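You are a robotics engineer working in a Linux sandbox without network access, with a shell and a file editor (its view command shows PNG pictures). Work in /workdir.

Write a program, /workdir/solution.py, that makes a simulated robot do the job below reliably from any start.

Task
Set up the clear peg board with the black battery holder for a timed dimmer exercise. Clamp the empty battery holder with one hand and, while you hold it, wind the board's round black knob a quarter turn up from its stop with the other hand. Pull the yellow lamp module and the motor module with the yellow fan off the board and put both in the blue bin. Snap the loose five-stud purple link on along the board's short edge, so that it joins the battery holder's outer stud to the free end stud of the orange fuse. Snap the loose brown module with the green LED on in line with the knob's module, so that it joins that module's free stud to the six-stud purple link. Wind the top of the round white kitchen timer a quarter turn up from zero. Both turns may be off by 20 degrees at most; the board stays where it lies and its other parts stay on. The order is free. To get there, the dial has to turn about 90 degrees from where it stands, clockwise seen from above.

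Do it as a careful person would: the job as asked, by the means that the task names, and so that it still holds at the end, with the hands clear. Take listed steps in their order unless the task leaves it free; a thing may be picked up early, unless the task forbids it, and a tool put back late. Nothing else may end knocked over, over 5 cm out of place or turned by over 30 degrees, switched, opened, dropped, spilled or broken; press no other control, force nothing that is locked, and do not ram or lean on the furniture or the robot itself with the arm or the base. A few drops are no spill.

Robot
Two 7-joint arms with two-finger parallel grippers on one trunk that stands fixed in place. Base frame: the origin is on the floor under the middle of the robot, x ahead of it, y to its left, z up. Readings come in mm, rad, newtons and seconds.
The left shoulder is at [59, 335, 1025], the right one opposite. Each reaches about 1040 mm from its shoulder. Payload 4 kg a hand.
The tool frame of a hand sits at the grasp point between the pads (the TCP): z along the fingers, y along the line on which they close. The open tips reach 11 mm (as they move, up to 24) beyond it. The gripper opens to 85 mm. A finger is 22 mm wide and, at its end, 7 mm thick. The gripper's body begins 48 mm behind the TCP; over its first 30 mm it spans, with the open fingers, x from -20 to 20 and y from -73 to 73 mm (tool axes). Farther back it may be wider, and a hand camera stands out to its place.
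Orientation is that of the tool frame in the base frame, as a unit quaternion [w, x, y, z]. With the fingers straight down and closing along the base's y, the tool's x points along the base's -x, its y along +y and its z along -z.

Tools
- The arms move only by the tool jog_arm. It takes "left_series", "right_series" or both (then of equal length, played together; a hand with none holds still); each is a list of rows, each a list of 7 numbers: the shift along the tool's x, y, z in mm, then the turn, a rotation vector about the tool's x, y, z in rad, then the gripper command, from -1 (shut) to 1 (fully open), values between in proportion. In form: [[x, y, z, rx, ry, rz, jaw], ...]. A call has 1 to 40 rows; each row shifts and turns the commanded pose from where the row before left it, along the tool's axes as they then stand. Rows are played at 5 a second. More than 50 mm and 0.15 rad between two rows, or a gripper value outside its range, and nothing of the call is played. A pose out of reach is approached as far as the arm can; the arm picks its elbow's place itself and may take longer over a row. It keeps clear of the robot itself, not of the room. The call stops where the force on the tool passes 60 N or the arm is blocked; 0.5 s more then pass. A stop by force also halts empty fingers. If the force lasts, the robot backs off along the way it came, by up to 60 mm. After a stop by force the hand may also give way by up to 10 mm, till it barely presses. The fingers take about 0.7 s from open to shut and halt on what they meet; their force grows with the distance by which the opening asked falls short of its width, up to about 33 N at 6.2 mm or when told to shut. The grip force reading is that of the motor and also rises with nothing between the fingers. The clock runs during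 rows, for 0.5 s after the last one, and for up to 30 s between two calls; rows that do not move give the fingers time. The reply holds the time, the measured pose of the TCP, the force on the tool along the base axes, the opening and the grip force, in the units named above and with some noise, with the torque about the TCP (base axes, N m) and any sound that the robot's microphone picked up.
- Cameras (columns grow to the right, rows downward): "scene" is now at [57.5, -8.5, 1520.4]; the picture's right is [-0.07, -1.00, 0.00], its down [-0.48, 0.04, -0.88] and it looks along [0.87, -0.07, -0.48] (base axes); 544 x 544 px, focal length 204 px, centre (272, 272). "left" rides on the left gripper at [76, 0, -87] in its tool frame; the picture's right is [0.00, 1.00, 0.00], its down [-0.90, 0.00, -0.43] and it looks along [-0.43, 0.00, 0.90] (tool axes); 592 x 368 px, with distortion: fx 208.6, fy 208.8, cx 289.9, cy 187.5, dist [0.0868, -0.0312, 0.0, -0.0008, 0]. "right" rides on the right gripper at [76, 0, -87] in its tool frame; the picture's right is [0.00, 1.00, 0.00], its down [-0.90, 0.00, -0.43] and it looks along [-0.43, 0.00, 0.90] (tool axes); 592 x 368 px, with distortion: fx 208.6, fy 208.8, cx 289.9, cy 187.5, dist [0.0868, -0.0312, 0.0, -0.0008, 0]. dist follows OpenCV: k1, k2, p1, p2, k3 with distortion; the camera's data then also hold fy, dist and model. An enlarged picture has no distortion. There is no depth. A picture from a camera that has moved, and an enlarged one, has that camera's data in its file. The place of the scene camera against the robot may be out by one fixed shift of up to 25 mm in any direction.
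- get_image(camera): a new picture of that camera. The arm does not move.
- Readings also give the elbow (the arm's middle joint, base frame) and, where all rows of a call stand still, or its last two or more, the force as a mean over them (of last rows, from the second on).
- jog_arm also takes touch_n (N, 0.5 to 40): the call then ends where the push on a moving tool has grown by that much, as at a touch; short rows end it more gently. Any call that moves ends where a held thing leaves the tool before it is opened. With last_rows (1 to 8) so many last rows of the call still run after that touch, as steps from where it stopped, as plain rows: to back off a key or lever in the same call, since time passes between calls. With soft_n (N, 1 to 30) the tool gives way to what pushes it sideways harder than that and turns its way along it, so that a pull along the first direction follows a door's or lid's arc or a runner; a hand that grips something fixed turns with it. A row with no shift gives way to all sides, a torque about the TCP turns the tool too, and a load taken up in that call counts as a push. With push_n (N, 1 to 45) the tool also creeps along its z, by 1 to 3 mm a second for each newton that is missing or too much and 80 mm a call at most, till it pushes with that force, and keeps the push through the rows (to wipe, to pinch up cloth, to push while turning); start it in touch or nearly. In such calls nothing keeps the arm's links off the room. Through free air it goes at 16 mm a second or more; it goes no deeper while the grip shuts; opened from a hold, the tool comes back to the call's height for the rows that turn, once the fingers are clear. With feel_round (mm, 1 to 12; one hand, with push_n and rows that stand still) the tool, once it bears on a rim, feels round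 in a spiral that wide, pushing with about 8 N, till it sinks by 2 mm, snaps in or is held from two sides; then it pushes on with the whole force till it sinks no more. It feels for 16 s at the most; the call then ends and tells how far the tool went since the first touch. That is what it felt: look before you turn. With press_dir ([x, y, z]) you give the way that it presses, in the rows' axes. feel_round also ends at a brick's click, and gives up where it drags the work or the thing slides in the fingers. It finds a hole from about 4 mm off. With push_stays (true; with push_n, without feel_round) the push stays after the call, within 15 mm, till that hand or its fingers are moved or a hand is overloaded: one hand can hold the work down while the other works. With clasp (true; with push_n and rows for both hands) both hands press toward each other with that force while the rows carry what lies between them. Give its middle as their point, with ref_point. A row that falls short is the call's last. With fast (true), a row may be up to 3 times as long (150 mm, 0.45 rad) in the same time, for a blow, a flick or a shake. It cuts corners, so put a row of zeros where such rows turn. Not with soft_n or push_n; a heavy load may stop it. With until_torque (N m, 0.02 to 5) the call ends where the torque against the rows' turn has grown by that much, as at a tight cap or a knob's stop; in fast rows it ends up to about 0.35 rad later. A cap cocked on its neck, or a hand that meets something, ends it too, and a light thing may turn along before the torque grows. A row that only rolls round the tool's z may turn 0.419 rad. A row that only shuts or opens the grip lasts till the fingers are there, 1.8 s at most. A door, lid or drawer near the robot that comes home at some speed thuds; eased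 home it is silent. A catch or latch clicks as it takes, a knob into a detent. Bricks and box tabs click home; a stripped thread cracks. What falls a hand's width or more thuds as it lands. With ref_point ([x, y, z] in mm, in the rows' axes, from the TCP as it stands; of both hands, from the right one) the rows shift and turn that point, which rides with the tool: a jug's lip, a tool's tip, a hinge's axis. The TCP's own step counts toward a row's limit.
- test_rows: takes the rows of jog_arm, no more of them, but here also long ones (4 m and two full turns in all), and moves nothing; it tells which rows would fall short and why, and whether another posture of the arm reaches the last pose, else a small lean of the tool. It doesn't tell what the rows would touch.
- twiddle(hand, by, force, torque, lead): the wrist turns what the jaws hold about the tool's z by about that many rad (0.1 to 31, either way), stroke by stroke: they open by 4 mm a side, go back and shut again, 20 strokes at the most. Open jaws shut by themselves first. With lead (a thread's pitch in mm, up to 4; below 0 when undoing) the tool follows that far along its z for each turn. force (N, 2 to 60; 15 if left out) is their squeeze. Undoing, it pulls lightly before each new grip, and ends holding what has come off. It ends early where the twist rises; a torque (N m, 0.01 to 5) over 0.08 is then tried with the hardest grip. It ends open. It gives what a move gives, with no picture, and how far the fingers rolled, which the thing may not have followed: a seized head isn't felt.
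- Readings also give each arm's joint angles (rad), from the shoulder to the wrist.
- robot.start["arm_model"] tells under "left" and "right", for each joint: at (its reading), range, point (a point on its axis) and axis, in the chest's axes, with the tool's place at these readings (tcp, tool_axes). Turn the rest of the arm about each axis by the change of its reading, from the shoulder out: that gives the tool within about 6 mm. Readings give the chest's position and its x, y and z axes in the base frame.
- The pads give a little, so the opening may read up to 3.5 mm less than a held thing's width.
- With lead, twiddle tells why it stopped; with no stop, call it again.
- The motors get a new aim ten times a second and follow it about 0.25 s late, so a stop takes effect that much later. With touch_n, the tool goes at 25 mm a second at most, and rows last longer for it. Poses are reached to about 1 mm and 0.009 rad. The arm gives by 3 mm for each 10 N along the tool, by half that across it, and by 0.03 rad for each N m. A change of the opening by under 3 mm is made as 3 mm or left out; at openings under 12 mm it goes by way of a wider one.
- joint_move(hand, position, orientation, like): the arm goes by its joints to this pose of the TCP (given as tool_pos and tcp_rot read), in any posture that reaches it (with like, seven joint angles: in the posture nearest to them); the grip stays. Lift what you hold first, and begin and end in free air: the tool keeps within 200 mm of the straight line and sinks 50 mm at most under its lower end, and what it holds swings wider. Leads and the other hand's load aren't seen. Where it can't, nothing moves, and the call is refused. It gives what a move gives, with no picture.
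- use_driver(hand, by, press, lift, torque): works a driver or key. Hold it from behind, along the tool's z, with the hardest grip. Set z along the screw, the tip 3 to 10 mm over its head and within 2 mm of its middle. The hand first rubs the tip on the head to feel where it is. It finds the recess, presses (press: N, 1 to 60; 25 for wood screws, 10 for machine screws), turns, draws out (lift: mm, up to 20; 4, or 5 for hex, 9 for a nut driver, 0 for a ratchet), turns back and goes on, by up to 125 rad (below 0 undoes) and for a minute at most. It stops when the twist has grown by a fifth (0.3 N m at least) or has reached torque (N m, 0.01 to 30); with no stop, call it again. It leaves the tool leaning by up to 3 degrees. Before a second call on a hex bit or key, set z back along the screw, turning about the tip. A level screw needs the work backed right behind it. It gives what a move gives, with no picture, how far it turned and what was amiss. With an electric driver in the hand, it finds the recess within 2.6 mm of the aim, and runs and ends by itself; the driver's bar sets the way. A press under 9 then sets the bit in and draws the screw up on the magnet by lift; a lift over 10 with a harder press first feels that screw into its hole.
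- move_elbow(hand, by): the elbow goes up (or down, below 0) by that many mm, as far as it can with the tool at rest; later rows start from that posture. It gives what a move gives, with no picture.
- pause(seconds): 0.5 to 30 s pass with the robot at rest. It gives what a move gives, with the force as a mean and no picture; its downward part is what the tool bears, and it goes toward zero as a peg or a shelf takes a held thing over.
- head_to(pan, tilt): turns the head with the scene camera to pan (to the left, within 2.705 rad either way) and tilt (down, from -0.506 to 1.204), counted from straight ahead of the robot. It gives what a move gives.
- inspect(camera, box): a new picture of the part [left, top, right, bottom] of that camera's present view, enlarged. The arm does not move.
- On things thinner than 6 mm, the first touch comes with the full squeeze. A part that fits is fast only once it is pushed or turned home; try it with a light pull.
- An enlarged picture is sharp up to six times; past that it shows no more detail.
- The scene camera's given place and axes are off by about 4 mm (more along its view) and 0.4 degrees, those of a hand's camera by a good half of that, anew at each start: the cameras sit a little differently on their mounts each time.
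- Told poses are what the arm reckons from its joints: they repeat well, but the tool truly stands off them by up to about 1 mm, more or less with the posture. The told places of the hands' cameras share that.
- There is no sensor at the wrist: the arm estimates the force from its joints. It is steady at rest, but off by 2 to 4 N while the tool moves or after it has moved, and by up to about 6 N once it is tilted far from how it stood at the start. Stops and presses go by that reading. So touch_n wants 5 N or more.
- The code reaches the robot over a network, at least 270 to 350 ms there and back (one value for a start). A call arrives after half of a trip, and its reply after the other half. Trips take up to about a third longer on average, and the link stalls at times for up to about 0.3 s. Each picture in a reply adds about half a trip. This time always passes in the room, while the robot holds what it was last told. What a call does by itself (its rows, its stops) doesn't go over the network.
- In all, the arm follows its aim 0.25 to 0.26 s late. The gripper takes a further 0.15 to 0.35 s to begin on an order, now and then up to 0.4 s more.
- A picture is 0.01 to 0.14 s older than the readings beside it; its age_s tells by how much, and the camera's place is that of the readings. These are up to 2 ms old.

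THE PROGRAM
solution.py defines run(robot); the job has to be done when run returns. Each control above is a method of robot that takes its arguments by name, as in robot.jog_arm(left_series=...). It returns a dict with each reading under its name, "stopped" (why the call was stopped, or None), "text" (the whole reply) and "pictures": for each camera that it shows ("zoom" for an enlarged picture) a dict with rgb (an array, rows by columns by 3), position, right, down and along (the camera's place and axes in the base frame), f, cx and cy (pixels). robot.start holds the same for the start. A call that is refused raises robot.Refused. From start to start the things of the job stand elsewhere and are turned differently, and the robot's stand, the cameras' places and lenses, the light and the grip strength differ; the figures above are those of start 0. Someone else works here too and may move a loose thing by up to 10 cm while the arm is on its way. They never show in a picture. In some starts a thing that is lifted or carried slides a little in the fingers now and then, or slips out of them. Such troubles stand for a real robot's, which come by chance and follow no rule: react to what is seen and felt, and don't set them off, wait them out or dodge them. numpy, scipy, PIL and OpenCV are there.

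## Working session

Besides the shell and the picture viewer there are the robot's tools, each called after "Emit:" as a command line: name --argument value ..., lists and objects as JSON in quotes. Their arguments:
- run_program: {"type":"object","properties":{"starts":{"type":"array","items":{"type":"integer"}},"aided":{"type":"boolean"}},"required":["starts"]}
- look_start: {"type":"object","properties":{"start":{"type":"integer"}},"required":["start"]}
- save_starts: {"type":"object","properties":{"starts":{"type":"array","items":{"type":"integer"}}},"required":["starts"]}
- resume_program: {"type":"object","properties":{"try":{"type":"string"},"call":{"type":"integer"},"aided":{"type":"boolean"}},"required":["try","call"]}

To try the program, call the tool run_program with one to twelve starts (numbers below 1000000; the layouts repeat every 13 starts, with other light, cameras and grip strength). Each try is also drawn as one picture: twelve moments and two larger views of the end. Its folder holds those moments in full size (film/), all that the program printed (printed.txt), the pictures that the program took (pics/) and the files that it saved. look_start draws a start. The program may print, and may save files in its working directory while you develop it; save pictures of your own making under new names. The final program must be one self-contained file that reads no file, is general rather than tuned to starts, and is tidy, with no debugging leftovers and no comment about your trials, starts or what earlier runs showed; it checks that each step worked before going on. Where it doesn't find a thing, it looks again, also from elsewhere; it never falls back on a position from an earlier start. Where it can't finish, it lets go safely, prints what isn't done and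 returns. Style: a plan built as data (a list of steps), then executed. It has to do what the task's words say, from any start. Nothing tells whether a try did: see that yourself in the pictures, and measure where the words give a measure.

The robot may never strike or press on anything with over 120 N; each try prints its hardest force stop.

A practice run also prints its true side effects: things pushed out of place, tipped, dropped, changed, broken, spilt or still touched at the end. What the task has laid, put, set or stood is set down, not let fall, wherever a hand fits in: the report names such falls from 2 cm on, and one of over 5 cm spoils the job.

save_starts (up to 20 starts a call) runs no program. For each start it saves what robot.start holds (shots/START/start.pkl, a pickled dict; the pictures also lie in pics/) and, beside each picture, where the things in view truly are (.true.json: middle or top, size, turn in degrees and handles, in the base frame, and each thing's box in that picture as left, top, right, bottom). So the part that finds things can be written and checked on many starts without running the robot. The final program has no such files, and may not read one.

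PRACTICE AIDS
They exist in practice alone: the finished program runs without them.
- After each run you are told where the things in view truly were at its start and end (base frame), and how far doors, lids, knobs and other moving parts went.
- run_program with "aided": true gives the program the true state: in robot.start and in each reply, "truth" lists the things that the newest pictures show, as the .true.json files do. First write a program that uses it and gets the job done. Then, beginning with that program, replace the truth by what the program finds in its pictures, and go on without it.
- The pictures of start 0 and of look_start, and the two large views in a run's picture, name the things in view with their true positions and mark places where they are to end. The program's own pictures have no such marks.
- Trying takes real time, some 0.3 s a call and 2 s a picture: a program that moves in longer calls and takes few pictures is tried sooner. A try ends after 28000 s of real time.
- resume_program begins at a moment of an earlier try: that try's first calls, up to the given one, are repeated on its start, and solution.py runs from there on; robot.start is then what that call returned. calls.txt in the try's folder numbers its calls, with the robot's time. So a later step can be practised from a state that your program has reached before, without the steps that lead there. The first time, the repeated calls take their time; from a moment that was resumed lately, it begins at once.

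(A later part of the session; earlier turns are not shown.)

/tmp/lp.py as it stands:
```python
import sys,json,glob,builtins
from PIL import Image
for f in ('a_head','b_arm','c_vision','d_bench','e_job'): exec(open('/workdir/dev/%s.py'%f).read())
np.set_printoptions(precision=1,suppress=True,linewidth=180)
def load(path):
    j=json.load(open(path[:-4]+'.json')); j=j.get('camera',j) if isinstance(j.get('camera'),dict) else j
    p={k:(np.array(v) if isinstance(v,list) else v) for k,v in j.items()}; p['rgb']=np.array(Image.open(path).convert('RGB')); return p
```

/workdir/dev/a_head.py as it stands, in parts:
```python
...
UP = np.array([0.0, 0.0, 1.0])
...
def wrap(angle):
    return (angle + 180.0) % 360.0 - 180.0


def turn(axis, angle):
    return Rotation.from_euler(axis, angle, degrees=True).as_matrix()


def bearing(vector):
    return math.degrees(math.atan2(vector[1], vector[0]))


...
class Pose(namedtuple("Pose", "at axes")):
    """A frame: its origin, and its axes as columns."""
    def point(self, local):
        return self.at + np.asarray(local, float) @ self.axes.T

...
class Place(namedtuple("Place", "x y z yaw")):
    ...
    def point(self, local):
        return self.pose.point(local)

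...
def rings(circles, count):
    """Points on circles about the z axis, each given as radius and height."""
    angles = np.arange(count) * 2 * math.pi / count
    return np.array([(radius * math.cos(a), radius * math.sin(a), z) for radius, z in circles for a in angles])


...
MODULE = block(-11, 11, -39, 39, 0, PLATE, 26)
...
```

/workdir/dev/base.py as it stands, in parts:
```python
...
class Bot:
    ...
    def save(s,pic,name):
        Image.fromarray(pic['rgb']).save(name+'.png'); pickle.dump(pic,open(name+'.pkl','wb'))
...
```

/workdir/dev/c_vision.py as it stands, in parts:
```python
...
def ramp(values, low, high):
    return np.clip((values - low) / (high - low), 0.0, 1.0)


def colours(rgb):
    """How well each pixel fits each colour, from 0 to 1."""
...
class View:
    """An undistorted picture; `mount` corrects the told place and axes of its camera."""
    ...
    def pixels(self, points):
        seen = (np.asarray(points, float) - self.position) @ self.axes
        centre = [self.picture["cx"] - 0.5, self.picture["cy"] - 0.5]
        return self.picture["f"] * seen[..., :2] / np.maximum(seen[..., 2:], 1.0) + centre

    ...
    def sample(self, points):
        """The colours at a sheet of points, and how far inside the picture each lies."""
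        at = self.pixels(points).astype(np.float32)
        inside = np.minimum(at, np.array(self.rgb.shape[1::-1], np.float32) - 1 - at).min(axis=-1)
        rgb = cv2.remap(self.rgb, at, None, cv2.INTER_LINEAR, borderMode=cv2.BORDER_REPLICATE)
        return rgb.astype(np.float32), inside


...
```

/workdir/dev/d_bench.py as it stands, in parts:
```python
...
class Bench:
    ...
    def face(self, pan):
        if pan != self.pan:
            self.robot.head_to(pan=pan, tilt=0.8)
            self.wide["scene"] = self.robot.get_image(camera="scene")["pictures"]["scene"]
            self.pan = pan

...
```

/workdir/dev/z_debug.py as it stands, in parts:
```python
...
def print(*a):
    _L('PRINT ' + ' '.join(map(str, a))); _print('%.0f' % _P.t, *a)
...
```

Emit:
run_program --starts '[0,2,3,5,7,9,10,12]' --aided true

```text
start 0: the program ran to its end; ended at 221 s after 83 calls; force stops 0; side effects: lamp was dropped, not set down; fan motor was dropped, not set down; lamp module was let fall 17 cm into its place; fan motor was let fall 18 cm into its place; picture: runs/053_start0/film.png
truly, at the start (base frame, mm): battery holder middle [688.0, 168.0, 915.0], turned -90.0 degrees; dimmer knob middle [583.0, 28.0, 924.0], turned to 0.0 degrees (shut 0.0, open 270.0); lamp module middle [639.0, 84.0, 928.0], turned -90.0 degrees; spares bin middle [911.0, 25.0, 962.0], turned -141.0 degrees; fan motor middle [639.0, -28.0, 929.0], turned -90.0 degrees; practice board middle [639.0, 70.0, 904.0], turned -90.0 degrees; dial middle [775.0, -258.0, 948.0], turned to 0.0 degrees (shut 0.0, open 355.0); green led module middle [539.0, -150.0, 906.0], turned 0.0 degrees; magnifying glass middle [548.0, 680.0, 909.0], turned -80.0 degrees; medium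 link middle [555.0, 0.0, 917.0], turned -90.0 degrees; fan key middle [583.0, -28.0, 920.0], slid to -0.0 (shut 0.0, open 3.0); battery middle [595.0, -278.0, 911.0], turned 0.0 degrees; push key module middle [583.0, -28.0, 911.0], turned -90.0 degrees; fan middle [639.0, -28.0, 950.0], turned to -0.0 degrees (shut 0.0, open 360.0)
truly, at the end (base frame, mm): battery holder middle [687.0, 166.0, 915.0], turned -90.0 degrees; dimmer knob middle [583.0, 26.0, 924.0], turned to 0.0 degrees (shut 0.0, open 270.0); lamp module middle [725.0, 72.0, 921.0], turned -11.0 degrees; spares bin middle [911.0, 25.0, 962.0], turned -141.0 degrees; fan motor middle [671.0, 71.0, 925.0], turned -136.0 degrees; practice board middle [639.0, 68.0, 904.0], turned -90.0 degrees; dial middle [775.0, -258.0, 948.0], turned to 0.0 degrees (shut 0.0, open 355.0); battery middle [589.0, -392.0, 911.0], turned -4.0 degrees; magnifying glass middle [548.0, 680.0, 909.0], turned -80.0 degrees; battery middle [605.0, -354.0, 911.0], turned 2.0 degrees; battery tray middle [597.0, -335.0, 910.0], turned 0.0 degrees; battery middle [604.0, -316.0, 911.0], turned 2.0 degrees; microfibre cloth middle [604.0, -616.0, 903.0], its own corners [[433.0, -452.0, 903.0], [442.0, -776.0, 904.0], [765.0, -773.0, 903.0], [756.0, -450.0, 905.0]], 100% lying open; battery middle [595.0, -278.0, 911.0], turned 0.0 degrees
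truly, parts that move: dimmer knob turns from 0 (shut) to 270 (open) degrees: 0 at the start, 0 to 0 on the way, 0 at the end; dial turns from 0 (shut) to 355 (open) degrees: 0 at the start, 0 to 0 on the way, 0 at the end; fan key slides from 0 (shut) to 3 (open) mm: -0 at the start, -0 to -0 on the way, -0 at the end; fan turns from 0 (shut) to 360 (open) degrees: -0 at the start, -0 to 42.4 on the way, 42.4 at the end; lamp switch slides from 0 (shut) to 6 (open) mm: 0 at the start, 0 to 0 on the way, 0 at the end; back bay spring slides from 0 (shut) to 3 (open) mm: -0 at the start, -0 to -0 on the way, -0 at the end; front bay spring slides from 0 (shut) to 3 (open) mm: -0 at the start, -0 to -0 on the way, -0 at the end
153 lamp module from [733. 109. 915.] 1082 {'centre': [718.0, 69.0, 920.0], 'yaw': -14.0, 'tilt': 12}
215 fan module from [696.  30. 915.] 1089 {'centre': [671.0, 71.0, 925.0], 'yaw': -136.0, 'tilt': 83}
221 All steps are done.
sounds P@118 thud@126 P@178 thud@188

start 2: the program ran to its end; ended at 213 s after 83 calls; force stops 0; side effects: lamp was dropped, not set down; fan motor was dropped, not set down; lamp module was let fall 15 cm into its place; fan motor was let fall 17 cm into its place; picture: runs/053_start2/film.png
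truly, at the start (base frame, mm): battery holder middle [636.0, -31.0, 915.0], turned -168.0 degrees; dimmer knob middle [477.0, 41.0, 924.0], turned to 0.0 degrees (shut 0.0, open 270.0); lamp module middle [544.0, -2.0, 928.0], turned -168.0 degrees; spares bin middle [864.0, -118.0, 962.0], turned 72.0 degrees; fan motor middle [434.0, -26.0, 929.0], turned -168.0 degrees; practice board middle [530.0, -5.0, 904.0], turned -168.0 degrees; dial middle [573.0, -218.0, 948.0], turned to 0.0 degrees (shut 0.0, open 355.0); fan middle [434.0, -26.0, 950.0], turned to -0.0 degrees (shut 0.0, open 360.0); medium link middle [444.0, 62.0, 917.0], turned -168.0 degrees; fan key middle [422.0, 29.0, 920.0], slid to -0.0 (shut 0.0, open 3.0); push key module middle [422.0, 29.0, 911.0], turned -168.0 degrees; green led module middle [478.0, -200.0, 906.0], turned 0.0 degrees; dimmer module middle [477.0, 41.0, 911.0], turned -168.0 degrees; medium link middle [553.0, 86.0, 917.0], turned -168.0 degrees; lamp switch module middle [532.0, 53.0, 910.0], turned -168.0 degrees; six-stud link middle [509.0, -38.0, 910.0], turned -168.0 degrees
truly, at the end (base frame, mm): battery holder middle [636.0, -32.0, 915.0], turned -167.0 degrees; dimmer knob middle [477.0, 40.0, 924.0], turned to 0.0 degrees (shut 0.0, open 270.0); lamp module middle [727.0, 22.0, 916.0], turned -174.0 degrees; spares bin middle [864.0, -118.0, 962.0], turned 72.0 degrees; fan motor middle [628.0, -177.0, 925.0], turned -79.0 degrees; practice board middle [530.0, -6.0, 904.0], turned -167.0 degrees; dial middle [573.0, -218.0, 948.0], turned to 0.0 degrees (shut 0.0, open 355.0); battery middle [528.0, -442.0, 911.0], turned -4.0 degrees; magnifying glass middle [498.0, 630.0, 909.0], turned -80.0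 degrees; battery middle [544.0, -404.0, 911.0], turned 2.0 degrees; battery tray middle [536.0, -385.0, 910.0], turned 0.0 degrees; battery middle [543.0, -366.0, 911.0], turned 2.0 degrees; battery middle [534.0, -328.0, 911.0], turned 0.0 degrees; microfibre cloth middle [554.0, -666.0, 903.0], its own corners [[383.0, -502.0, 903.0], [392.0, -826.0, 904.0], [715.0, -823.0, 903.0], [706.0, -500.0, 905.0]], 100% lying open; green led module middle [478.0, -200.0, 906.0], turned 0.0 degrees
truly, parts that move: dimmer knob turns from 0 (shut) to 270 (open) degrees: 0 at the start, 0 to 0 on the way, 0 at the end; dial turns from 0 (shut) to 355 (open) degrees: 0 at the start, 0 to 0 on the way, 0 at the end; fan turns from 0 (shut) to 360 (open) degrees: -0 at the start, -0 to 14.2 on the way, 9.8 at the end; fan key slides from 0 (shut) to 3 (open) mm: -0 at the start, -0 to -0 on the way, -0 at the end; lamp switch slides from 0 (shut) to 6 (open) mm: 0 at the start, 0 to 0 on the way, 0 at the end; front bay spring slides from 0 (shut) to 3 (open) mm: -0 at the start, -0 to -0 on the way, -0 at the end; back bay spring slides from 0 (shut) to 3 (open) mm: -0 at the start, -0 to -0 on the way, -0 at the end
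149 lamp module from [711. -91. 914.] 1061 {'centre': [727.0, 22.0, 916.0], 'yaw': -174.0, 'tilt': 0}
208 fan module from [594. -83. 914.] 1080 {'centre': [628.0, -177.0, 925.0], 'yaw': -79.0, 'tilt': 180}
213 All steps are done.
sounds P@115 thud@122 P@175 thud@183

start 3: the program ran to its end; ended at 233 s after 86 calls; force stops 0; side effects: lamp was dropped, not set down; fan motor was dropped, not set down; lamp module was let fall 16 cm into its place; fan motor was let fall 16 cm into its place; picture: runs/053_start3/film.png
truly, at the start (base frame, mm): battery holder middle [430.0, -23.0, 915.0], turned 102.0 degrees; dimmer knob middle [503.0, 136.0, 924.0], turned to 0.0 degrees (shut 0.0, open 270.0); lamp module middle [460.0, 69.0, 928.0], turned 102.0 degrees; spares bin middle [860.0, -49.0, 962.0], turned -66.0 degrees; fan motor middle [436.0, 179.0, 929.0], turned 102.0 degrees; practice board middle [457.0, 83.0, 904.0], turned 102.0 degrees; dial middle [685.0, -288.0, 948.0], turned to 0.0 degrees (shut 0.0, open 355.0); fan middle [436.0, 179.0, 950.0], turned to -0.0 degrees (shut 0.0, open 360.0); six-stud link middle [424.0, 105.0, 910.0], turned 102.0 degrees; fan key middle [491.0, 191.0, 920.0], slid to -0.0 (shut 0.0, open 3.0); push key module middle [491.0, 191.0, 911.0], turned 102.0 degrees; dimmer module middle [503.0, 136.0, 911.0], turned 102.0 degrees; green led module middle [504.0, -200.0, 906.0], turned 0.0 degrees; medium link middle [524.0, 169.0, 917.0], turned 102.0 degrees; lamp switch module middle [515.0, 81.0, 910.0], turned 102.0 degrees; medium link middle [548.0, 60.0, 917.0], turned 102.0 degrees
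truly, at the end (base frame, mm): battery holder middle [430.0, -24.0, 915.0], turned 102.0 degrees; dimmer knob middle [503.0, 135.0, 924.0], turned to 0.0 degrees (shut 0.0, open 270.0); lamp module middle [642.0, 16.0, 916.0], turned 83.0 degrees; spares bin middle [860.0, -49.0, 962.0], turned -66.0 degrees; fan motor middle [453.0, 34.0, 926.0], turned 82.0 degrees; practice board middle [457.0, 82.0, 904.0], turned 102.0 degrees; dial middle [685.0, -288.0, 948.0], turned to 0.0 degrees (shut 0.0, open 355.0); magnifying glass middle [448.0, 630.0, 909.0], turned -80.0 degrees; battery middle [554.0, -442.0, 911.0], turned -4.0 degrees; battery middle [570.0, -404.0, 911.0], turned 2.0 degrees; battery tray middle [562.0, -385.0, 910.0], turned 0.0 degrees; battery middle [569.0, -366.0, 911.0], turned 2.0 degrees; microfibre cloth middle [504.0, -666.0, 903.0], its own corners [[333.0, -502.0, 903.0], [342.0, -826.0, 904.0], [665.0, -823.0, 903.0], [656.0, -500.0, 905.0]], 100% lying open; battery middle [560.0, -328.0, 911.0], turned 0.0 degrees; fan key middle [491.0, 190.0, 920.0], slid to -0.0 (shut 0.0, open 3.0); push key module middle [491.0, 190.0, 911.0], turned 102.0 degrees
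truly, parts that move: dimmer knob turns from 0 (shut) to 270 (open) degrees: 0 at the start, 0 to 0 on the way, 0 at the end; dial turns from 0 (shut) to 355 (open) degrees: 0 at the start, 0 to 0 on the way, 0 at the end; fan turns from 0 (shut) to 360 (open) degrees: -0 at the start, -31.9 to -0 on the way, -31.9 at the end; fan key slides from 0 (shut) to 3 (open) mm: -0 at the start, -0 to -0 on the way, -0 at the end; lamp switch slides from 0 (shut) to 6 (open) mm: 0 at the start, 0 to 0 on the way, 0 at the end; front bay spring slides from 0 (shut) to 3 (open) mm: -0 at the start, -0 to -0 on the way, -0 at the end; back bay spring slides from 0 (shut) to 3 (open) mm: -0 at the start, -0 to -0 on the way, -0 at the end
158 lamp module from [600.  20. 914.] 1076 {'centre': [642.0, 16.0, 916.0], 'yaw': 83.0, 'tilt': 0}
227 fan module from [604.  69. 914.] 1077 {'centre': [453.0, 34.0, 926.0], 'yaw': 82.0, 'tilt': 18}
233 All steps are done.
sounds P@124 thud@132 P@191 thud@201

start 5: the program ran to its end; ended at 209 s after 83 calls; force stops 0; side effects: lamp was dropped, not set down; fan motor was dropped, not set down; lamp module was let fall 14 cm into its place; fan motor was let fall 17 cm into its place; picture: runs/053_start5/film.png
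truly, at the start (base frame, mm): battery holder middle [404.0, 57.0, 915.0], turned 78.0 degrees; dimmer knob middle [536.0, 172.0, 924.0], turned to 0.0 degrees (shut 0.0, open 270.0); lamp module middle [469.0, 129.0, 928.0], turned 78.0 degrees; spares bin middle [817.0, 171.0, 962.0], turned 70.0 degrees; fan motor middle [493.0, 239.0, 929.0], turned 78.0 degrees; practice board middle [472.0, 143.0, 904.0], turned 78.0 degrees; dial middle [856.0, -119.0, 948.0], turned to 0.0 degrees (shut 0.0, open 355.0); fan middle [493.0, 239.0, 950.0], turned to -0.0 degrees (shut 0.0, open 360.0); green led module middle [513.0, -200.0, 906.0], turned 0.0 degrees; six-stud link middle [451.0, 176.0, 910.0], turned 78.0 degrees; fuse module middle [533.0, 29.0, 910.0], turned 78.0 degrees; fan key middle [547.0, 227.0, 920.0], slid to -0.0 (shut 0.0, open 3.0); dimmer module middle [536.0, 172.0, 911.0], turned 78.0 degrees; lamp switch module middle [524.0, 117.0, 910.0], turned 78.0 degrees; push key module middle [547.0, 227.0, 911.0], turned 78.0 degrees; medium link middle [545.0, 84.0, 917.0], turned 78.0 degrees
truly, at the end (base frame, mm): battery holder middle [404.0, 58.0, 915.0], turned 78.0 degrees; dimmer knob middle [535.0, 173.0, 924.0], turned to 0.0 degrees (shut 0.0, open 270.0); lamp module middle [671.0, 182.0, 916.0], turned 146.0 degrees; spares bin middle [817.0, 171.0, 962.0], turned 70.0 degrees; fan motor middle [481.0, 227.0, 927.0], turned 66.0 degrees; practice board middle [472.0, 144.0, 904.0], turned 78.0 degrees; dial middle [856.0, -119.0, 948.0], turned to 0.0 degrees (shut 0.0, open 355.0); magnifying glass middle [448.0, 630.0, 909.0], turned -80.0 degrees; battery middle [563.0, -442.0, 911.0], turned -4.0 degrees; fan middle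 [481.0, 222.0, 948.0], turned to 0.1 degrees (shut 0.0, open 360.0); battery middle [579.0, -404.0, 911.0], turned 2.0 degrees; microfibre cloth middle [504.0, -666.0, 903.0], its own corners [[333.0, -502.0, 903.0], [342.0, -826.0, 904.0], [665.0, -823.0, 903.0], [656.0, -500.0, 905.0]], 100% lying open; battery tray middle [571.0, -385.0, 910.0], turned 0.0 degrees; battery middle [578.0, -366.0, 911.0], turned 2.0 degrees; battery middle [569.0, -328.0, 911.0], turned 0.0 degrees; six-stud link middle [450.0, 177.0, 910.0], turned 78.0 degrees
truly, parts that move: dimmer knob turns from 0 (shut) to 270 (open) degrees: 0 at the start, 0 to 0 on the way, 0 at the end; dial turns from 0 (shut) to 355 (open) degrees: 0 at the start, 0 to 0 on the way, 0 at the end; fan turns from 0 (shut) to 360 (open) degrees: -0 at the start, -0 to 0.1 on the way, 0.1 at the end; fan key slides from 0 (shut) to 3 (open) mm: -0 at the start, -0 to -0 on the way, -0 at the end; lamp switch slides from 0 (shut) to 6 (open) mm: 0 at the start, 0 to 0 on the way, 0 at the end; front bay spring slides from 0 (shut) to 3 (open) mm: -0 at the start, -0 to -0 on the way, -0 at the end; back bay spring slides from 0 (shut) to 3 (open) mm: -0 at the start, -0 to -0 on the way, -0 at the end
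149 lamp module from [628. 147. 915.] 1042 {'centre': [671.0, 182.0, 916.0], 'yaw': 146.0, 'tilt': 0}
204 fan module from [450. 243. 915.] 1082 {'centre': [481.0, 227.0, 927.0], 'yaw': 66.0, 'tilt': 13}
209 All steps are done.
sounds P@116 thud@123 P@171 thud@180

start 7: the program ran to its end; ended at 214 s after 83 calls; force stops 0; side effects: lamp was dropped, not set down; fan motor was dropped, not set down; lamp module was let fall 12 cm into its place; fan motor was let fall 17 cm into its place; picture: runs/053_start7/film.png
truly, at the start (base frame, mm): battery holder middle [555.0, 1.0, 915.0], turned 177.0 degrees; dimmer knob middle [419.0, 112.0, 924.0], turned to 0.0 degrees (shut 0.0, open 270.0); lamp module middle [473.0, 53.0, 928.0], turned 178.0 degrees; spares bin middle [781.0, -115.0, 962.0], turned 176.0 degrees; fan motor middle [361.0, 58.0, 929.0], turned 178.0 degrees; practice board middle [459.0, 54.0, 904.0], turned 178.0 degrees; dial middle [599.0, -367.0, 948.0], turned to 0.0 degrees (shut 0.0, open 355.0); fan middle [361.0, 58.0, 950.0], turned to -0.0 degrees (shut 0.0, open 360.0); fan key middle [364.0, 114.0, 920.0], slid to -0.0 (shut 0.0, open 3.0); medium link middle [393.0, 141.0, 917.0], turned 178.0 degrees; push key module middle [364.0, 114.0, 911.0], turned 178.0 degrees; green led module middle [402.0, -150.0, 906.0], turned 0.0 degrees; dimmer module middle [419.0, 112.0, 911.0], turned 178.0 degrees; lamp switch module middle [475.0, 109.0, 910.0], turned 178.0 degrees; medium link middle [505.0, 136.0, 917.0], turned 178.0 degrees; six-stud link middle [430.0, 27.0, 910.0], turned 178.0 degrees
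truly, at the end (base frame, mm): battery holder middle [554.0, 1.0, 915.0], turned 177.0 degrees; dimmer knob middle [418.0, 112.0, 924.0], turned to 0.0 degrees (shut 0.0, open 270.0); lamp module middle [497.0, 3.0, 924.0], turned 137.0 degrees; spares bin middle [781.0, -115.0, 962.0], turned 176.0 degrees; fan motor middle [461.0, -86.0, 914.0], turned 55.0 degrees; practice board middle [458.0, 54.0, 904.0], turned 177.0 degrees; dial middle [599.0, -367.0, 948.0], turned to 0.0 degrees (shut 0.0, open 355.0); battery middle [452.0, -392.0, 911.0], turned -4.0 degrees; battery middle [468.0, -354.0, 911.0], turned 2.0 degrees; battery tray middle [460.0, -335.0, 910.0], turned 0.0 degrees; battery middle [467.0, -316.0, 911.0], turned 2.0 degrees; magnifying glass middle [448.0, 680.0, 909.0], turned -80.0 degrees; battery middle [458.0, -278.0, 911.0], turned 0.0 degrees; microfibre cloth middle [504.0, -616.0, 903.0], its own corners [[333.0, -452.0, 903.0], [342.0, -776.0, 904.0], [665.0, -773.0, 903.0], [656.0, -450.0, 905.0]], 100% lying open; five-stud link middle [532.0, 280.0, 905.0], turned 0.0 degrees; kitchen timer middle [599.0, -367.0, 917.0], turned -70.0 degrees
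truly, parts that move: dimmer knob turns from 0 (shut) to 270 (open) degrees: 0 at the start, 0 to 0 on the way, 0 at the end; dial turns from 0 (shut) to 355 (open) degrees: 0 at the start, 0 to 0 on the way, 0 at the end; fan turns from 0 (shut) to 360 (open) degrees: -0 at the start, -28.6 to -0 on the way, -28.6 at the end; fan key slides from 0 (shut) to 3 (open) mm: -0 at the start, -0 to -0 on the way, -0 at the end; lamp switch slides from 0 (shut) to 6 (open) mm: 0 at the start, 0 to 0 on the way, 0 at the end; front bay spring slides from 0 (shut) to 3 (open) mm: -0 at the start, -0 to -0 on the way, -0 at the end; back bay spring slides from 0 (shut) to 3 (open) mm: -0 at the start, -0 to -0 on the way, -0 at the end
149 lamp module from [526.  -2. 915.] 1040 {'centre': [533.0, -1.0, 938.0], 'yaw': 144.0, 'tilt': 18}
210 fan module from [581. -62. 915.] 1073 {'centre': [461.0, -86.0, 914.0], 'yaw': 55.0, 'tilt': 77}
214 All steps are done.
sounds P@117 P@175 thud@184

start 9: the program ran to its end; ended at 229 s after 84 calls; force stops 0; side effects: lamp was dropped, not set down; fan motor was dropped, not set down; lamp module was let fall 16 cm into its place; fan motor was let fall 18 cm into its place; picture: runs/053_start9/film.png
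truly, at the start (base frame, mm): battery holder middle [580.0, 251.0, 915.0], turned -90.0 degrees; dimmer knob middle [476.0, 111.0, 924.0], turned to 0.0 degrees (shut 0.0, open 270.0); lamp module middle [532.0, 167.0, 928.0], turned -90.0 degrees; spares bin middle [829.0, -56.0, 962.0], turned 31.0 degrees; fan motor middle [533.0, 55.0, 929.0], turned -90.0 degrees; practice board middle [532.0, 153.0, 904.0], turned -90.0 degrees; dial middle [613.0, -91.0, 948.0], turned to 0.0 degrees (shut 0.0, open 355.0); fan middle [533.0, 55.0, 950.0], turned to -0.0 degrees (shut 0.0, open 360.0); fan key middle [477.0, 55.0, 920.0], slid to -0.0 (shut 0.0, open 3.0); green led module middle [520.0, -100.0, 906.0], turned 0.0 degrees; medium link middle [448.0, 195.0, 917.0], turned -90.0 degrees; medium link middle [448.0, 83.0, 917.0], turned -90.0 degrees; push key module middle [477.0, 55.0, 911.0], turned -90.0 degrees; fuse module middle [447.0, 251.0, 910.0], turned -90.0 degrees; lamp switch module middle [476.0, 167.0, 910.0], turned -90.0 degrees; dimmer module middle [476.0, 111.0, 911.0], turned -90.0 degrees
truly, at the end (base frame, mm): battery holder middle [580.0, 253.0, 915.0], turned -90.0 degrees; dimmer knob middle [476.0, 113.0, 924.0], turned to 0.0 degrees (shut 0.0, open 270.0); lamp module middle [545.0, 143.0, 925.0], turned -116.0 degrees; spares bin middle [829.0, -56.0, 962.0], turned 31.0 degrees; fan motor middle [538.0, 33.0, 920.0], turned -169.0 degrees; practice board middle [532.0, 155.0, 904.0], turned -90.0 degrees; dial middle [613.0, -91.0, 948.0], turned to 0.0 degrees (shut 0.0, open 355.0); magnifying glass middle [498.0, 630.0, 909.0], turned -80.0 degrees; fuse module middle [448.0, 253.0, 910.0], turned -90.0 degrees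; battery middle [570.0, -342.0, 911.0], turned -4.0 degrees; medium link middle [448.0, 197.0, 917.0], turned -90.0 degrees; microfibre cloth middle [554.0, -666.0, 903.0], its own corners [[383.0, -502.0, 903.0], [392.0, -826.0, 904.0], [715.0, -823.0, 903.0], [706.0, -500.0, 905.0]], 100% lying open; battery middle [586.0, -304.0, 911.0], turned 2.0 degrees; battery tray middle [578.0, -285.0, 910.0], turned 0.0 degrees; lamp switch middle [473.0, 169.0, 917.0], slid to 0.0 (shut 0.0, open 6.0); battery middle [585.0, -266.0, 911.0], turned 2.0 degrees
truly, parts that move: dimmer knob turns from 0 (shut) to 270 (open) degrees: 0 at the start, 0 to 0 on the way, 0 at the end; dial turns from 0 (shut) to 355 (open) degrees: 0 at the start, 0 to 0 on the way, 0 at the end; fan turns from 0 (shut) to 360 (open) degrees: -0 at the start, -28.3 to -0 on the way, -28.3 at the end; fan key slides from 0 (shut) to 3 (open) mm: -0 at the start, -0 to -0 on the way, -0 at the end; lamp switch slides from 0 (shut) to 6 (open) mm: 0 at the start, 0 to 0 on the way, 0 at the end; back bay spring slides from 0 (shut) to 3 (open) mm: -0 at the start, -0 to -0 on the way, -0 at the end; front bay spring slides from 0 (shut) to 3 (open) mm: -0 at the start, -0 to -0 on the way, -0 at the end
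156 lamp module from [603.  85. 915.] 1086 {'centre': [545.0, 142.0, 925.0], 'yaw': -116.0, 'tilt': 16}
223 fan module from [600.   8. 915.] 1087 {'centre': [538.0, 33.0, 920.0], 'yaw': -169.0, 'tilt': 86}
229 All steps are done.
sounds P@120 thud@128 P@186 thud@195

start 10: the program ran to its end; ended at 216 s after 83 calls; force stops 0; side effects: lamp was dropped, not set down; fan motor was dropped, not set down; lamp module was let fall 13 cm into its place; fan motor was let fall 16 cm into its place; picture: runs/053_start10/film.png
truly, at the start (base frame, mm): battery holder middle [564.0, 70.0, 915.0], turned 159.0 degrees; dimmer knob middle [471.0, 218.0, 924.0], turned to 0.0 degrees (shut 0.0, open 270.0); lamp module middle [503.0, 146.0, 928.0], turned 159.0 degrees; spares bin middle [797.0, 186.0, 962.0], turned -4.0 degrees; fan motor middle [399.0, 187.0, 929.0], turned 159.0 degrees; practice board middle [490.0, 151.0, 904.0], turned 159.0 degrees; dial middle [815.0, 4.0, 948.0], turned to 0.0 degrees (shut 0.0, open 355.0); fan middle [399.0, 187.0, 950.0], turned to -0.0 degrees (shut 0.0, open 360.0); fan key middle [419.0, 239.0, 920.0], slid to -0.0 (shut 0.0, open 3.0); push key module middle [419.0, 239.0, 911.0], turned 159.0 degrees; green led module middle [470.0, -57.0, 906.0], turned 0.0 degrees; medium link middle [455.0, 255.0, 917.0], turned 159.0 degrees; dimmer module middle [471.0, 218.0, 911.0], turned 159.0 degrees; six-stud link middle [454.0, 135.0, 910.0], turned 159.0 degrees; battery middle [526.0, -185.0, 911.0], turned 0.0 degrees; lamp switch module middle [523.0, 198.0, 910.0], turned 159.0 degrees
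truly, at the end (base frame, mm): battery holder middle [566.0, 70.0, 915.0], turned 159.0 degrees; dimmer knob middle [473.0, 218.0, 924.0], turned to 0.0 degrees (shut 0.0, open 270.0); lamp module middle [617.0, 172.0, 925.0], turned -154.0 degrees; spares bin middle [797.0, 186.0, 962.0], turned -4.0 degrees; fan motor middle [592.0, 118.0, 920.0], turned -71.0 degrees; practice board middle [492.0, 151.0, 904.0], turned 159.0 degrees; dial middle [815.0, 4.0, 948.0], turned to 0.0 degrees (shut 0.0, open 355.0); magnifying glass middle [448.0, 630.0, 909.0], turned -80.0 degrees; fan key middle [421.0, 238.0, 920.0], slid to -0.0 (shut 0.0, open 3.0); medium link middle [457.0, 254.0, 917.0], turned 159.0 degrees; push key module middle [421.0, 238.0, 911.0], turned 159.0 degrees; battery middle [520.0, -299.0, 911.0], turned -4.0 degrees; microfibre cloth middle [504.0, -666.0, 903.0], its own corners [[333.0, -502.0, 903.0], [342.0, -826.0, 904.0], [665.0, -823.0, 903.0], [656.0, -500.0, 905.0]], 100% lying open; dimmer module middle [473.0, 218.0, 911.0], turned 159.0 degrees; battery middle [536.0, -261.0, 911.0], turned 2.0 degrees; five-stud link middle [600.0, 373.0, 905.0], turned 0.0 degrees
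truly, parts that move: dimmer knob turns from 0 (shut) to 270 (open) degrees: 0 at the start, 0 to 0 on the way, 0 at the end; dial turns from 0 (shut) to 355 (open) degrees: 0 at the start, 0 to 0 on the way, 0 at the end; fan turns from 0 (shut) to 360 (open) degrees: -0 at the start, -39.9 to -0 on the way, -39.9 at the end; fan key slides from 0 (shut) to 3 (open) mm: -0 at the start, -0 to -0 on the way, -0 at the end; lamp switch slides from 0 (shut) to 6 (open) mm: 0 at the start, 0 to 0 on the way, 0 at the end; front bay spring slides from 0 (shut) to 3 (open) mm: -0 at the start, -0 to -0 on the way, -0 at the end; back bay spring slides from 0 (shut) to 3 (open) mm: -0 at the start, -0 to -0 on the way, -0 at the end
151 lamp module from [617. 179. 914.] 1042 {'centre': [615.0, 172.0, 925.0], 'yaw': -159.0, 'tilt': 15}
210 fan module from [576. 191. 914.] 1075 {'centre': [592.0, 118.0, 920.0], 'yaw': -71.0, 'tilt': 71}
216 All steps are done.
sounds P@118 P@175 thud@185

start 12: the program ran to its end; ended at 231 s after 86 calls; force stops 0; side effects: lamp was dropped, not set down; fan motor was dropped, not set down; lamp module was let fall 18 cm into its place; fan motor was let fall 17 cm into its place; picture: runs/053_start12/film.png
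truly, at the start (base frame, mm): battery holder middle [605.0, 118.0, 915.0], turned -90.0 degrees; dimmer knob middle [500.0, -22.0, 924.0], turned to 0.0 degrees (shut 0.0, open 270.0); lamp module middle [556.0, 34.0, 928.0], turned -90.0 degrees; spares bin middle [904.0, 152.0, 962.0], turned -39.0 degrees; fan motor middle [556.0, -78.0, 929.0], turned -90.0 degrees; practice board middle [556.0, 20.0, 904.0], turned -90.0 degrees; dial middle [712.0, -218.0, 948.0], turned to 0.0 degrees (shut 0.0, open 355.0); green led module middle [456.0, -200.0, 906.0], turned 0.0 degrees; medium link middle [472.0, -50.0, 917.0], turned -90.0 degrees; fan key middle [500.0, -78.0, 920.0], slid to -0.0 (shut 0.0, open 3.0); fan middle [556.0, -78.0, 950.0], turned to -0.0 degrees (shut 0.0, open 360.0); fuse module middle [472.0, 118.0, 910.0], turned -90.0 degrees; medium link middle [472.0, 62.0, 917.0], turned -90.0 degrees; push key module middle [500.0, -78.0, 911.0], turned -90.0 degrees; dimmer module middle [500.0, -22.0, 911.0], turned -90.0 degrees; lamp switch module middle [500.0, 34.0, 910.0], turned -90.0 degrees
truly, at the end (base frame, mm): battery holder middle [604.0, 117.0, 915.0], turned -90.0 degrees; dimmer knob middle [500.0, -24.0, 924.0], turned to 0.0 degrees (shut 0.0, open 270.0); lamp module middle [535.0, 68.0, 920.0], turned -117.0 degrees; spares bin middle [904.0, 152.0, 962.0], turned -39.0 degrees; fan motor middle [762.0, 122.0, 914.0], turned 176.0 degrees; practice board middle [556.0, 19.0, 904.0], turned -90.0 degrees; dial middle [712.0, -218.0, 948.0], turned to 0.0 degrees (shut 0.0, open 355.0); battery middle [506.0, -442.0, 911.0], turned -4.0 degrees; battery middle [522.0, -404.0, 911.0], turned 2.0 degrees; battery tray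 middle [514.0, -385.0, 910.0], turned 0.0 degrees; battery middle [521.0, -366.0, 911.0], turned 2.0 degrees; magnifying glass middle [498.0, 630.0, 909.0], turned -80.0 degrees; battery middle [512.0, -328.0, 911.0], turned 0.0 degrees; green led module middle [456.0, -200.0, 906.0], turned 0.0 degrees; microfibre cloth middle [554.0, -666.0, 903.0], its own corners [[383.0, -502.0, 903.0], [392.0, -826.0, 904.0], [715.0, -823.0, 903.0], [706.0, -500.0, 905.0]], 100% lying open
truly, parts that move: dimmer knob turns from 0 (shut) to 270 (open) degrees: 0 at the start, 0 to 0 on the way, 0 at the end; dial turns from 0 (shut) to 355 (open) degrees: 0 at the start, 0 to 0 on the way, 0 at the end; fan key slides from 0 (shut) to 3 (open) mm: -0 at the start, -0 to -0 on the way, -0 at the end; fan turns from 0 (shut) to 360 (open) degrees: -0 at the start, -0 to 91.4 on the way, 91.4 at the end; lamp switch slides from 0 (shut) to 6 (open) mm: 0 at the start, 0 to 0 on the way, 0 at the end; back bay spring slides from 0 (shut) to 3 (open) mm: -0 at the start, -0 to -0 on the way, -0 at the end; front bay spring slides from 0 (shut) to 3 (open) mm: -0 at the start, -0 to -0 on the way, -0 at the end
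162 lamp module from [602.  39. 914.] 1091 {'centre': [535.0, 69.0, 920.0], 'yaw': -117.0, 'tilt': 5}
225 fan module from [659.  21. 914.] 1086 {'centre': [762.0, 122.0, 914.0], 'yaw': 176.0, 'tilt': 77}
231 All steps are done.
sounds P@127 thud@134 P@188 thud@198
```

```bash
cd /workdir/runs; cat > /tmp/q4.py <<'E'
exec(open('/tmp/lp.py').read()); import pickle
S=[s for k in (0,2,3,5,7,9,10,12) for s in pickle.load(open('/workdir/runs/053_start%d/shots.pkl'%k,'rb'))]
for name,out in (('lamp module','/tmp/a.png'),('fan module','/tmp/b.png')):
    rows=[]
    for s in S:
        if s['part']!=name: continue
        c=np.array(s['truth']['centre']); row=[]
        for p,m in s['views']:
            v=View(p,m); q=v.pixels(c); r=52*p['f']/np.linalg.norm(v.position-c)
            M=np.array([[r/90,0,q[0]-r],[0,r/90,q[1]-r]])
            row.append(cv2.warpAffine(v.rgb,M,(180,180),flags=cv2.INTER_CUBIC|cv2.WARP_INVERSE_MAP))
        row+=[np.zeros((180,180,3),np.uint8)]*(5-len(row)); rows.append(np.hstack(row))
    Image.fromarray(np.vstack(rows)).save(out)
E
python3 /tmp/q4.py
```

```text
(no output)
```

View /tmp/a.png

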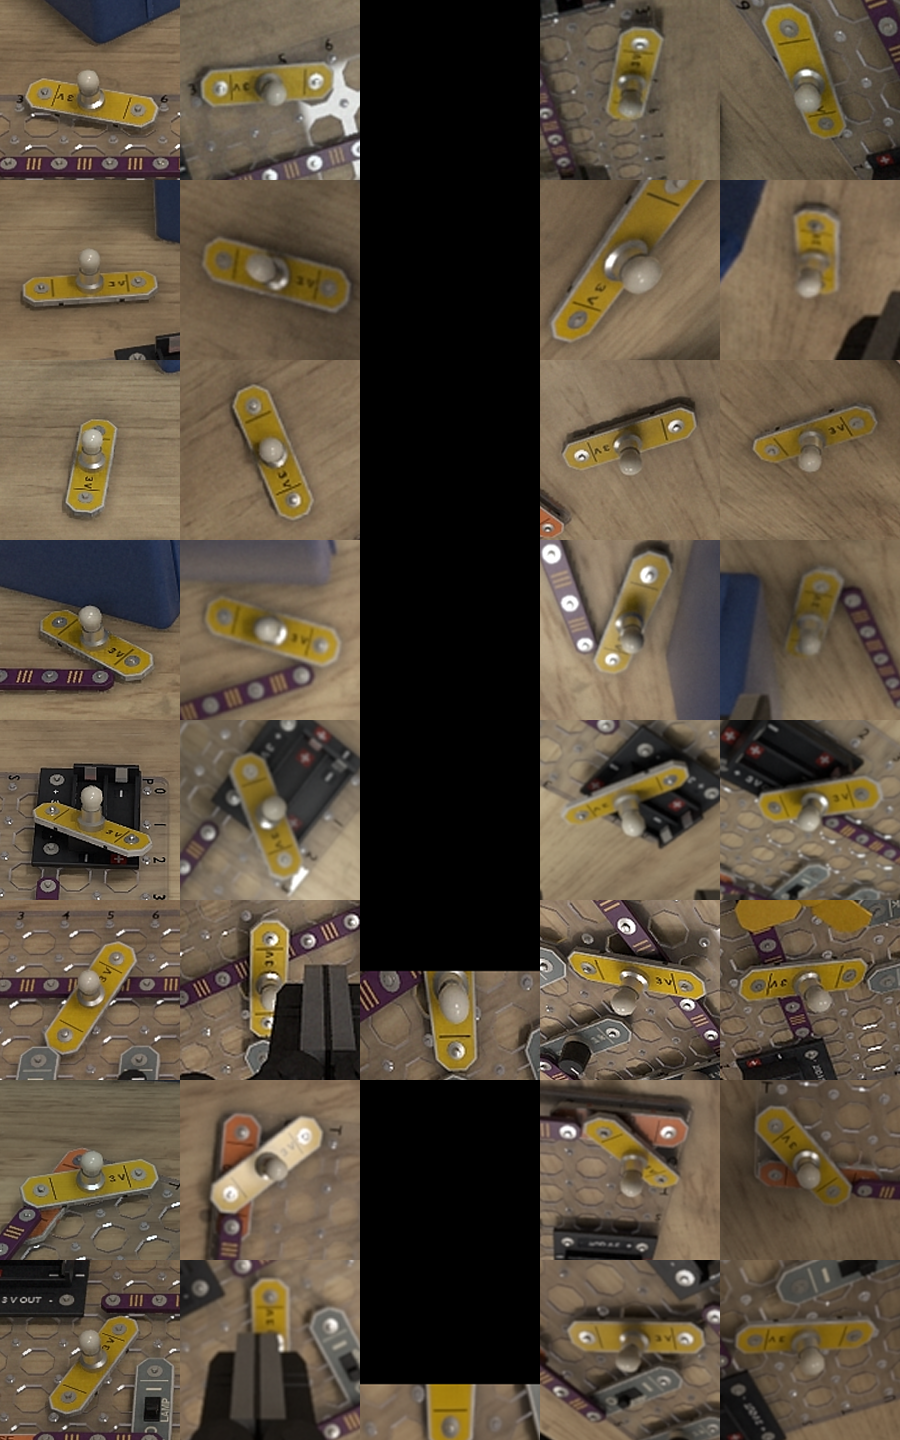

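View /tmp/b.png

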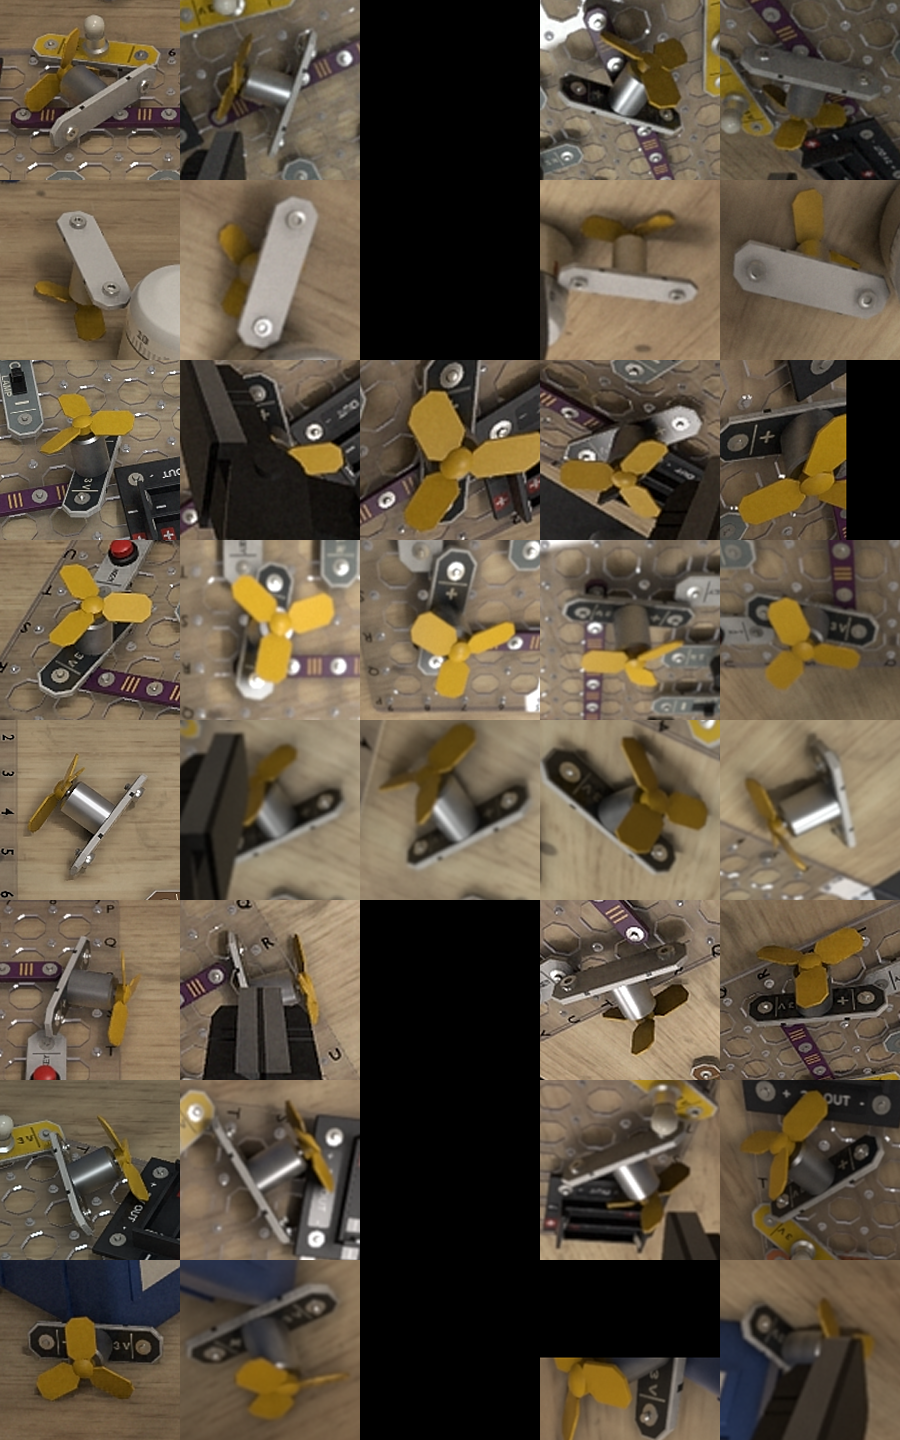

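```bash
cd /workdir/runs; cat > /tmp/fit6.py <<'E'
Face = namedtuple("Face", "colour weight normal points")
def spread(xs, ys, zs):
    return np.array(list(itertools.product(xs, ys, zs)), float)[None]
ENDS = (-36, -20, -15, 15, 20, 36)
ALONG = np.arange(-30, 31, 10)
LAMP_LOOK = [Face("yellow", 1.0, UP, spread((-6, 6), (-33, -27, -20, -14, 14, 20, 27, 33), [7])),
             Face("yellow", -0.4, UP, spread((-13, 13), ALONG, [7])), Face("yellow", -0.2, UP, spread((-5, 0, 5), (-42, 42), [7])),
             Face("white", 0.15, None, spread([0], [0], (24, 27, 30)))]
BLADES = np.array([np.vstack([spread((8, 15, 22, 28), (-3, 3), [38])[0] @ turn("z", phase + blade).T for blade in (0, 120, 240)]) for phase in range(0, 120, 15)])
FAN_LOOK = [Face("yellow", 1.0, None, BLADES), Face("yellow", -0.6, None, rings([(40, 38)], 16)[None]),
            Face("black", 0.4, UP, spread((-6.5, 6.5), (-33, -27, -20, -14, 14, 20, 27, 33), [7])),
            Face("white", 0.3, UP, spread([0], (-30, -26, 26, 30), [9])),
            Face("white", 0.5, -UP, spread((-8, 0, 8), (-34, -20, -7, 7, 20, 34), [2.5])),
            Face("white", -0.3, -UP, spread((-15, 15), ALONG, [2.5])),
            *[Face("white", 0.4, np.array([side, 0, 0]), spread([11 * side], ALONG, [5])) for side in (1, -1)],
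            Face("wood", -0.3, None, spread((-4, 4), (-4, 4), (13, 20, 26)))]

def fit_pose(views, look, anchor, around, reach, level, seeds=(0,1)):
    maps = [{name: cv2.GaussianBlur(fit, (0, 0), 1.2 * view.picture["f"] / np.linalg.norm(view.position - around))
             for name, fit in colours(view.rgb.astype(np.float32)).items() if name in [face.colour for face in look]} for view in views]
    def poses(values):
        axes = Rotation.from_euler("ZXY", values[3:].T, degrees=True).as_matrix()
        return values[:3].T - axes @ anchor, axes
    def misfit(values):
        at, axes = poses(values)
        total = 0.0
        for colour, weight, normal, points in look:
            world = np.einsum("kij,pnj->kpni", axes, points) + at[:, None, None]
            score = 0.0
            for view, fits in zip(views, maps):
                pixels = view.pixels(world).astype(np.float32).reshape(len(at), -1, 2)
                fit = cv2.remap(fits[colour], pixels, None, cv2.INTER_LINEAR).reshape(world.shape[:3]).mean(axis=2)
                if normal is not None:
                    ray = view.position - at
                    fit = (fit - 0.25 * (weight > 0)) * ramp(np.sum(axes @ normal * ray, axis=1) / np.linalg.norm(ray, axis=1), 0.0, 0.4)[:, None]
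                score = score + fit
            total = total + weight * score.max(axis=1) / len(views)
        low = (axes[:, 2] @ MODULE.T).min(axis=1) + at[:, 2] - level
        return -total + 0.02 * np.maximum(-low - 1, 0)
    bounds = [(around[0] - reach, around[0] + reach), (around[1] - reach, around[1] + reach), (level, level + 70), (-95, 95), (-40, 40), (-185, 185)]
    res = [differential_evolution(misfit, bounds, popsize=25, maxiter=150, tol=0.003, mutation=(0.4, 0.8), recombination=0.9, seed=seed, polish=False, vectorized=True, updating="deferred") for seed in seeds]
    best = min(res, key=lambda r: r.fun)
    at, axes = poses(best.x[:, None])
    return -best.fun, Pose(at[0], axes[0]), [round(-r.fun,2) for r in res]
E
cat > /tmp/q5.py <<'E'
exec(open('/tmp/lp.py').read()); import pickle,time
exec(open('/tmp/fit6.py').read())
S=[s for k in (0,2,3,5,7,9,10,12) for s in pickle.load(open('/workdir/runs/053_start%d/shots.pkl'%k,'rb'))]
for name,out,look,anchor,mid in (('lamp module','/tmp/a.png',LAMP_LOOK,np.array([0,0,7.]),16),('fan module','/tmp/b.png',FAN_LOOK,np.array([0,0,38.]),16.8)):
    rows=[]
    for s in S:
        if s['part']!=name: continue
        c=np.array(s['truth']['centre']); row=[]
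        V=[View(p,m) for p,m in s['views']]; V=[v for v in V if v.sample(c[None,None])[1][0,0]>10]
        t=time.time(); sc,P,al=fit_pose(V,look,anchor,c+[5,-5,0],40,s['level'],(0,1,2))
        print(name,len(V),al,'err',P.point([0,0,mid])-c,'tilt',round(math.degrees(math.acos(P.axes[2,2]))),s['truth']['tilt'],'yaw',round(wrap(2*(bearing(P.axes[:,0])-s['truth']['yaw']))/2),'%.1fs'%(time.time()-t))
        for v in V:
            q=v.pixels(c); r=52*v.picture['f']/np.linalg.norm(v.position-c)
            M=np.array([[r/75,0,q[0]-r],[0,r/75,q[1]-r]])
            im=cv2.warpAffine(v.rgb,M,(150,150),flags=cv2.INTER_CUBIC|cv2.WARP_INVERSE_MAP)
            px=lambda L:np.rint((v.pixels(P.point(L))-q+r)*75/r).astype(np.int32)
            cv2.polylines(im,[px([[-11,-39,7],[11,-39,7],[11,39,7],[-11,39,7]])],True,(0,255,0),1); cv2.polylines(im,[px([[0,0,7],[0,0,38]])],False,(255,0,0),1)
            row.append(im)
        row+=[np.zeros((150,150,3),np.uint8)]*(5-len(row)); rows.append(np.hstack(row))
    Image.fromarray(np.vstack(rows)).save(out)
E
python3 /tmp/q5.py
```

```text
lamp module 4 [np.float64(0.13), np.float64(0.15), np.float64(0.15)] err [-9.8  5.4 17.8] tilt 121 12 yaw -87 1.2s
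lamp module 4 [np.float64(0.15), np.float64(0.15), np.float64(0.15)] err [-7.8 -4.5 19.5] tilt 135 0 yaw -39 1.0s
lamp module 4 [np.float64(0.14), np.float64(0.14), np.float64(0.14)] err [-6.6  4.5 20.8] tilt 139 0 yaw 63 1.0s
lamp module 4 [np.float64(0.15), np.float64(0.15), np.float64(0.15)] err [-2.2 -1.6 22.8] tilt 169 0 yaw 0 0.7s
lamp module 4 [np.float64(0.67), np.float64(0.67), np.float64(0.67)] err [-0.5 -0.2 -0.5] tilt 18 18 yaw 0 0.8s
lamp module 5 [np.float64(0.15), np.float64(0.14), np.float64(0.14)] err [-28.   26.8  -7.5] tilt 106 16 yaw 2 0.8s
lamp module 4 [np.float64(0.14), np.float64(0.14), np.float64(0.14)] err [ 2.2  1.2 20.6] tilt 145 15 yaw 20 0.9s
lamp module 4 [np.float64(0.13), np.float64(0.13), np.float64(0.13)] err [ -7.6 -40.6   1.7] tilt 150 5 yaw -22 0.7s
fan module 4 [np.float64(0.83), np.float64(0.83), np.float64(0.53)] err [-0.3 -0.4 -0.2] tilt 80 83 yaw 1 1.7s
fan module 4 [np.float64(0.81), np.float64(0.81), np.float64(0.81)] err [-2.1  0.4 -1.2] tilt 174 180 yaw 1 1.6s
fan module 5 [np.float64(0.84), np.float64(0.85), np.float64(0.85)] err [-0.1 -0.2 -0.6] tilt 19 18 yaw -1 1.9s
fan module 5 [np.float64(1.04), np.float64(1.04), np.float64(1.04)] err [ 0.6  0.  -0.1] tilt 14 13 yaw 0 1.9s
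fan module 5 [np.float64(0.43), np.float64(0.79), np.float64(0.79)] err [ 0.1 -1.8  0.3] tilt 79 77 yaw -2 2.3s
fan module 4 [np.float64(0.6), np.float64(0.77), np.float64(0.68)] err [0.1 0.9 0.1] tilt 86 86 yaw 5 2.2s
fan module 4 [np.float64(0.85), np.float64(0.84), np.float64(0.64)] err [ 0.1 -0.6 -0.5] tilt 69 71 yaw 2 2.7s
fan module 3 [np.float64(0.72), np.float64(0.72), np.float64(0.72)] err [ 1.7 -0.  -2. ] tilt 80 77 yaw 0 2.5s
```

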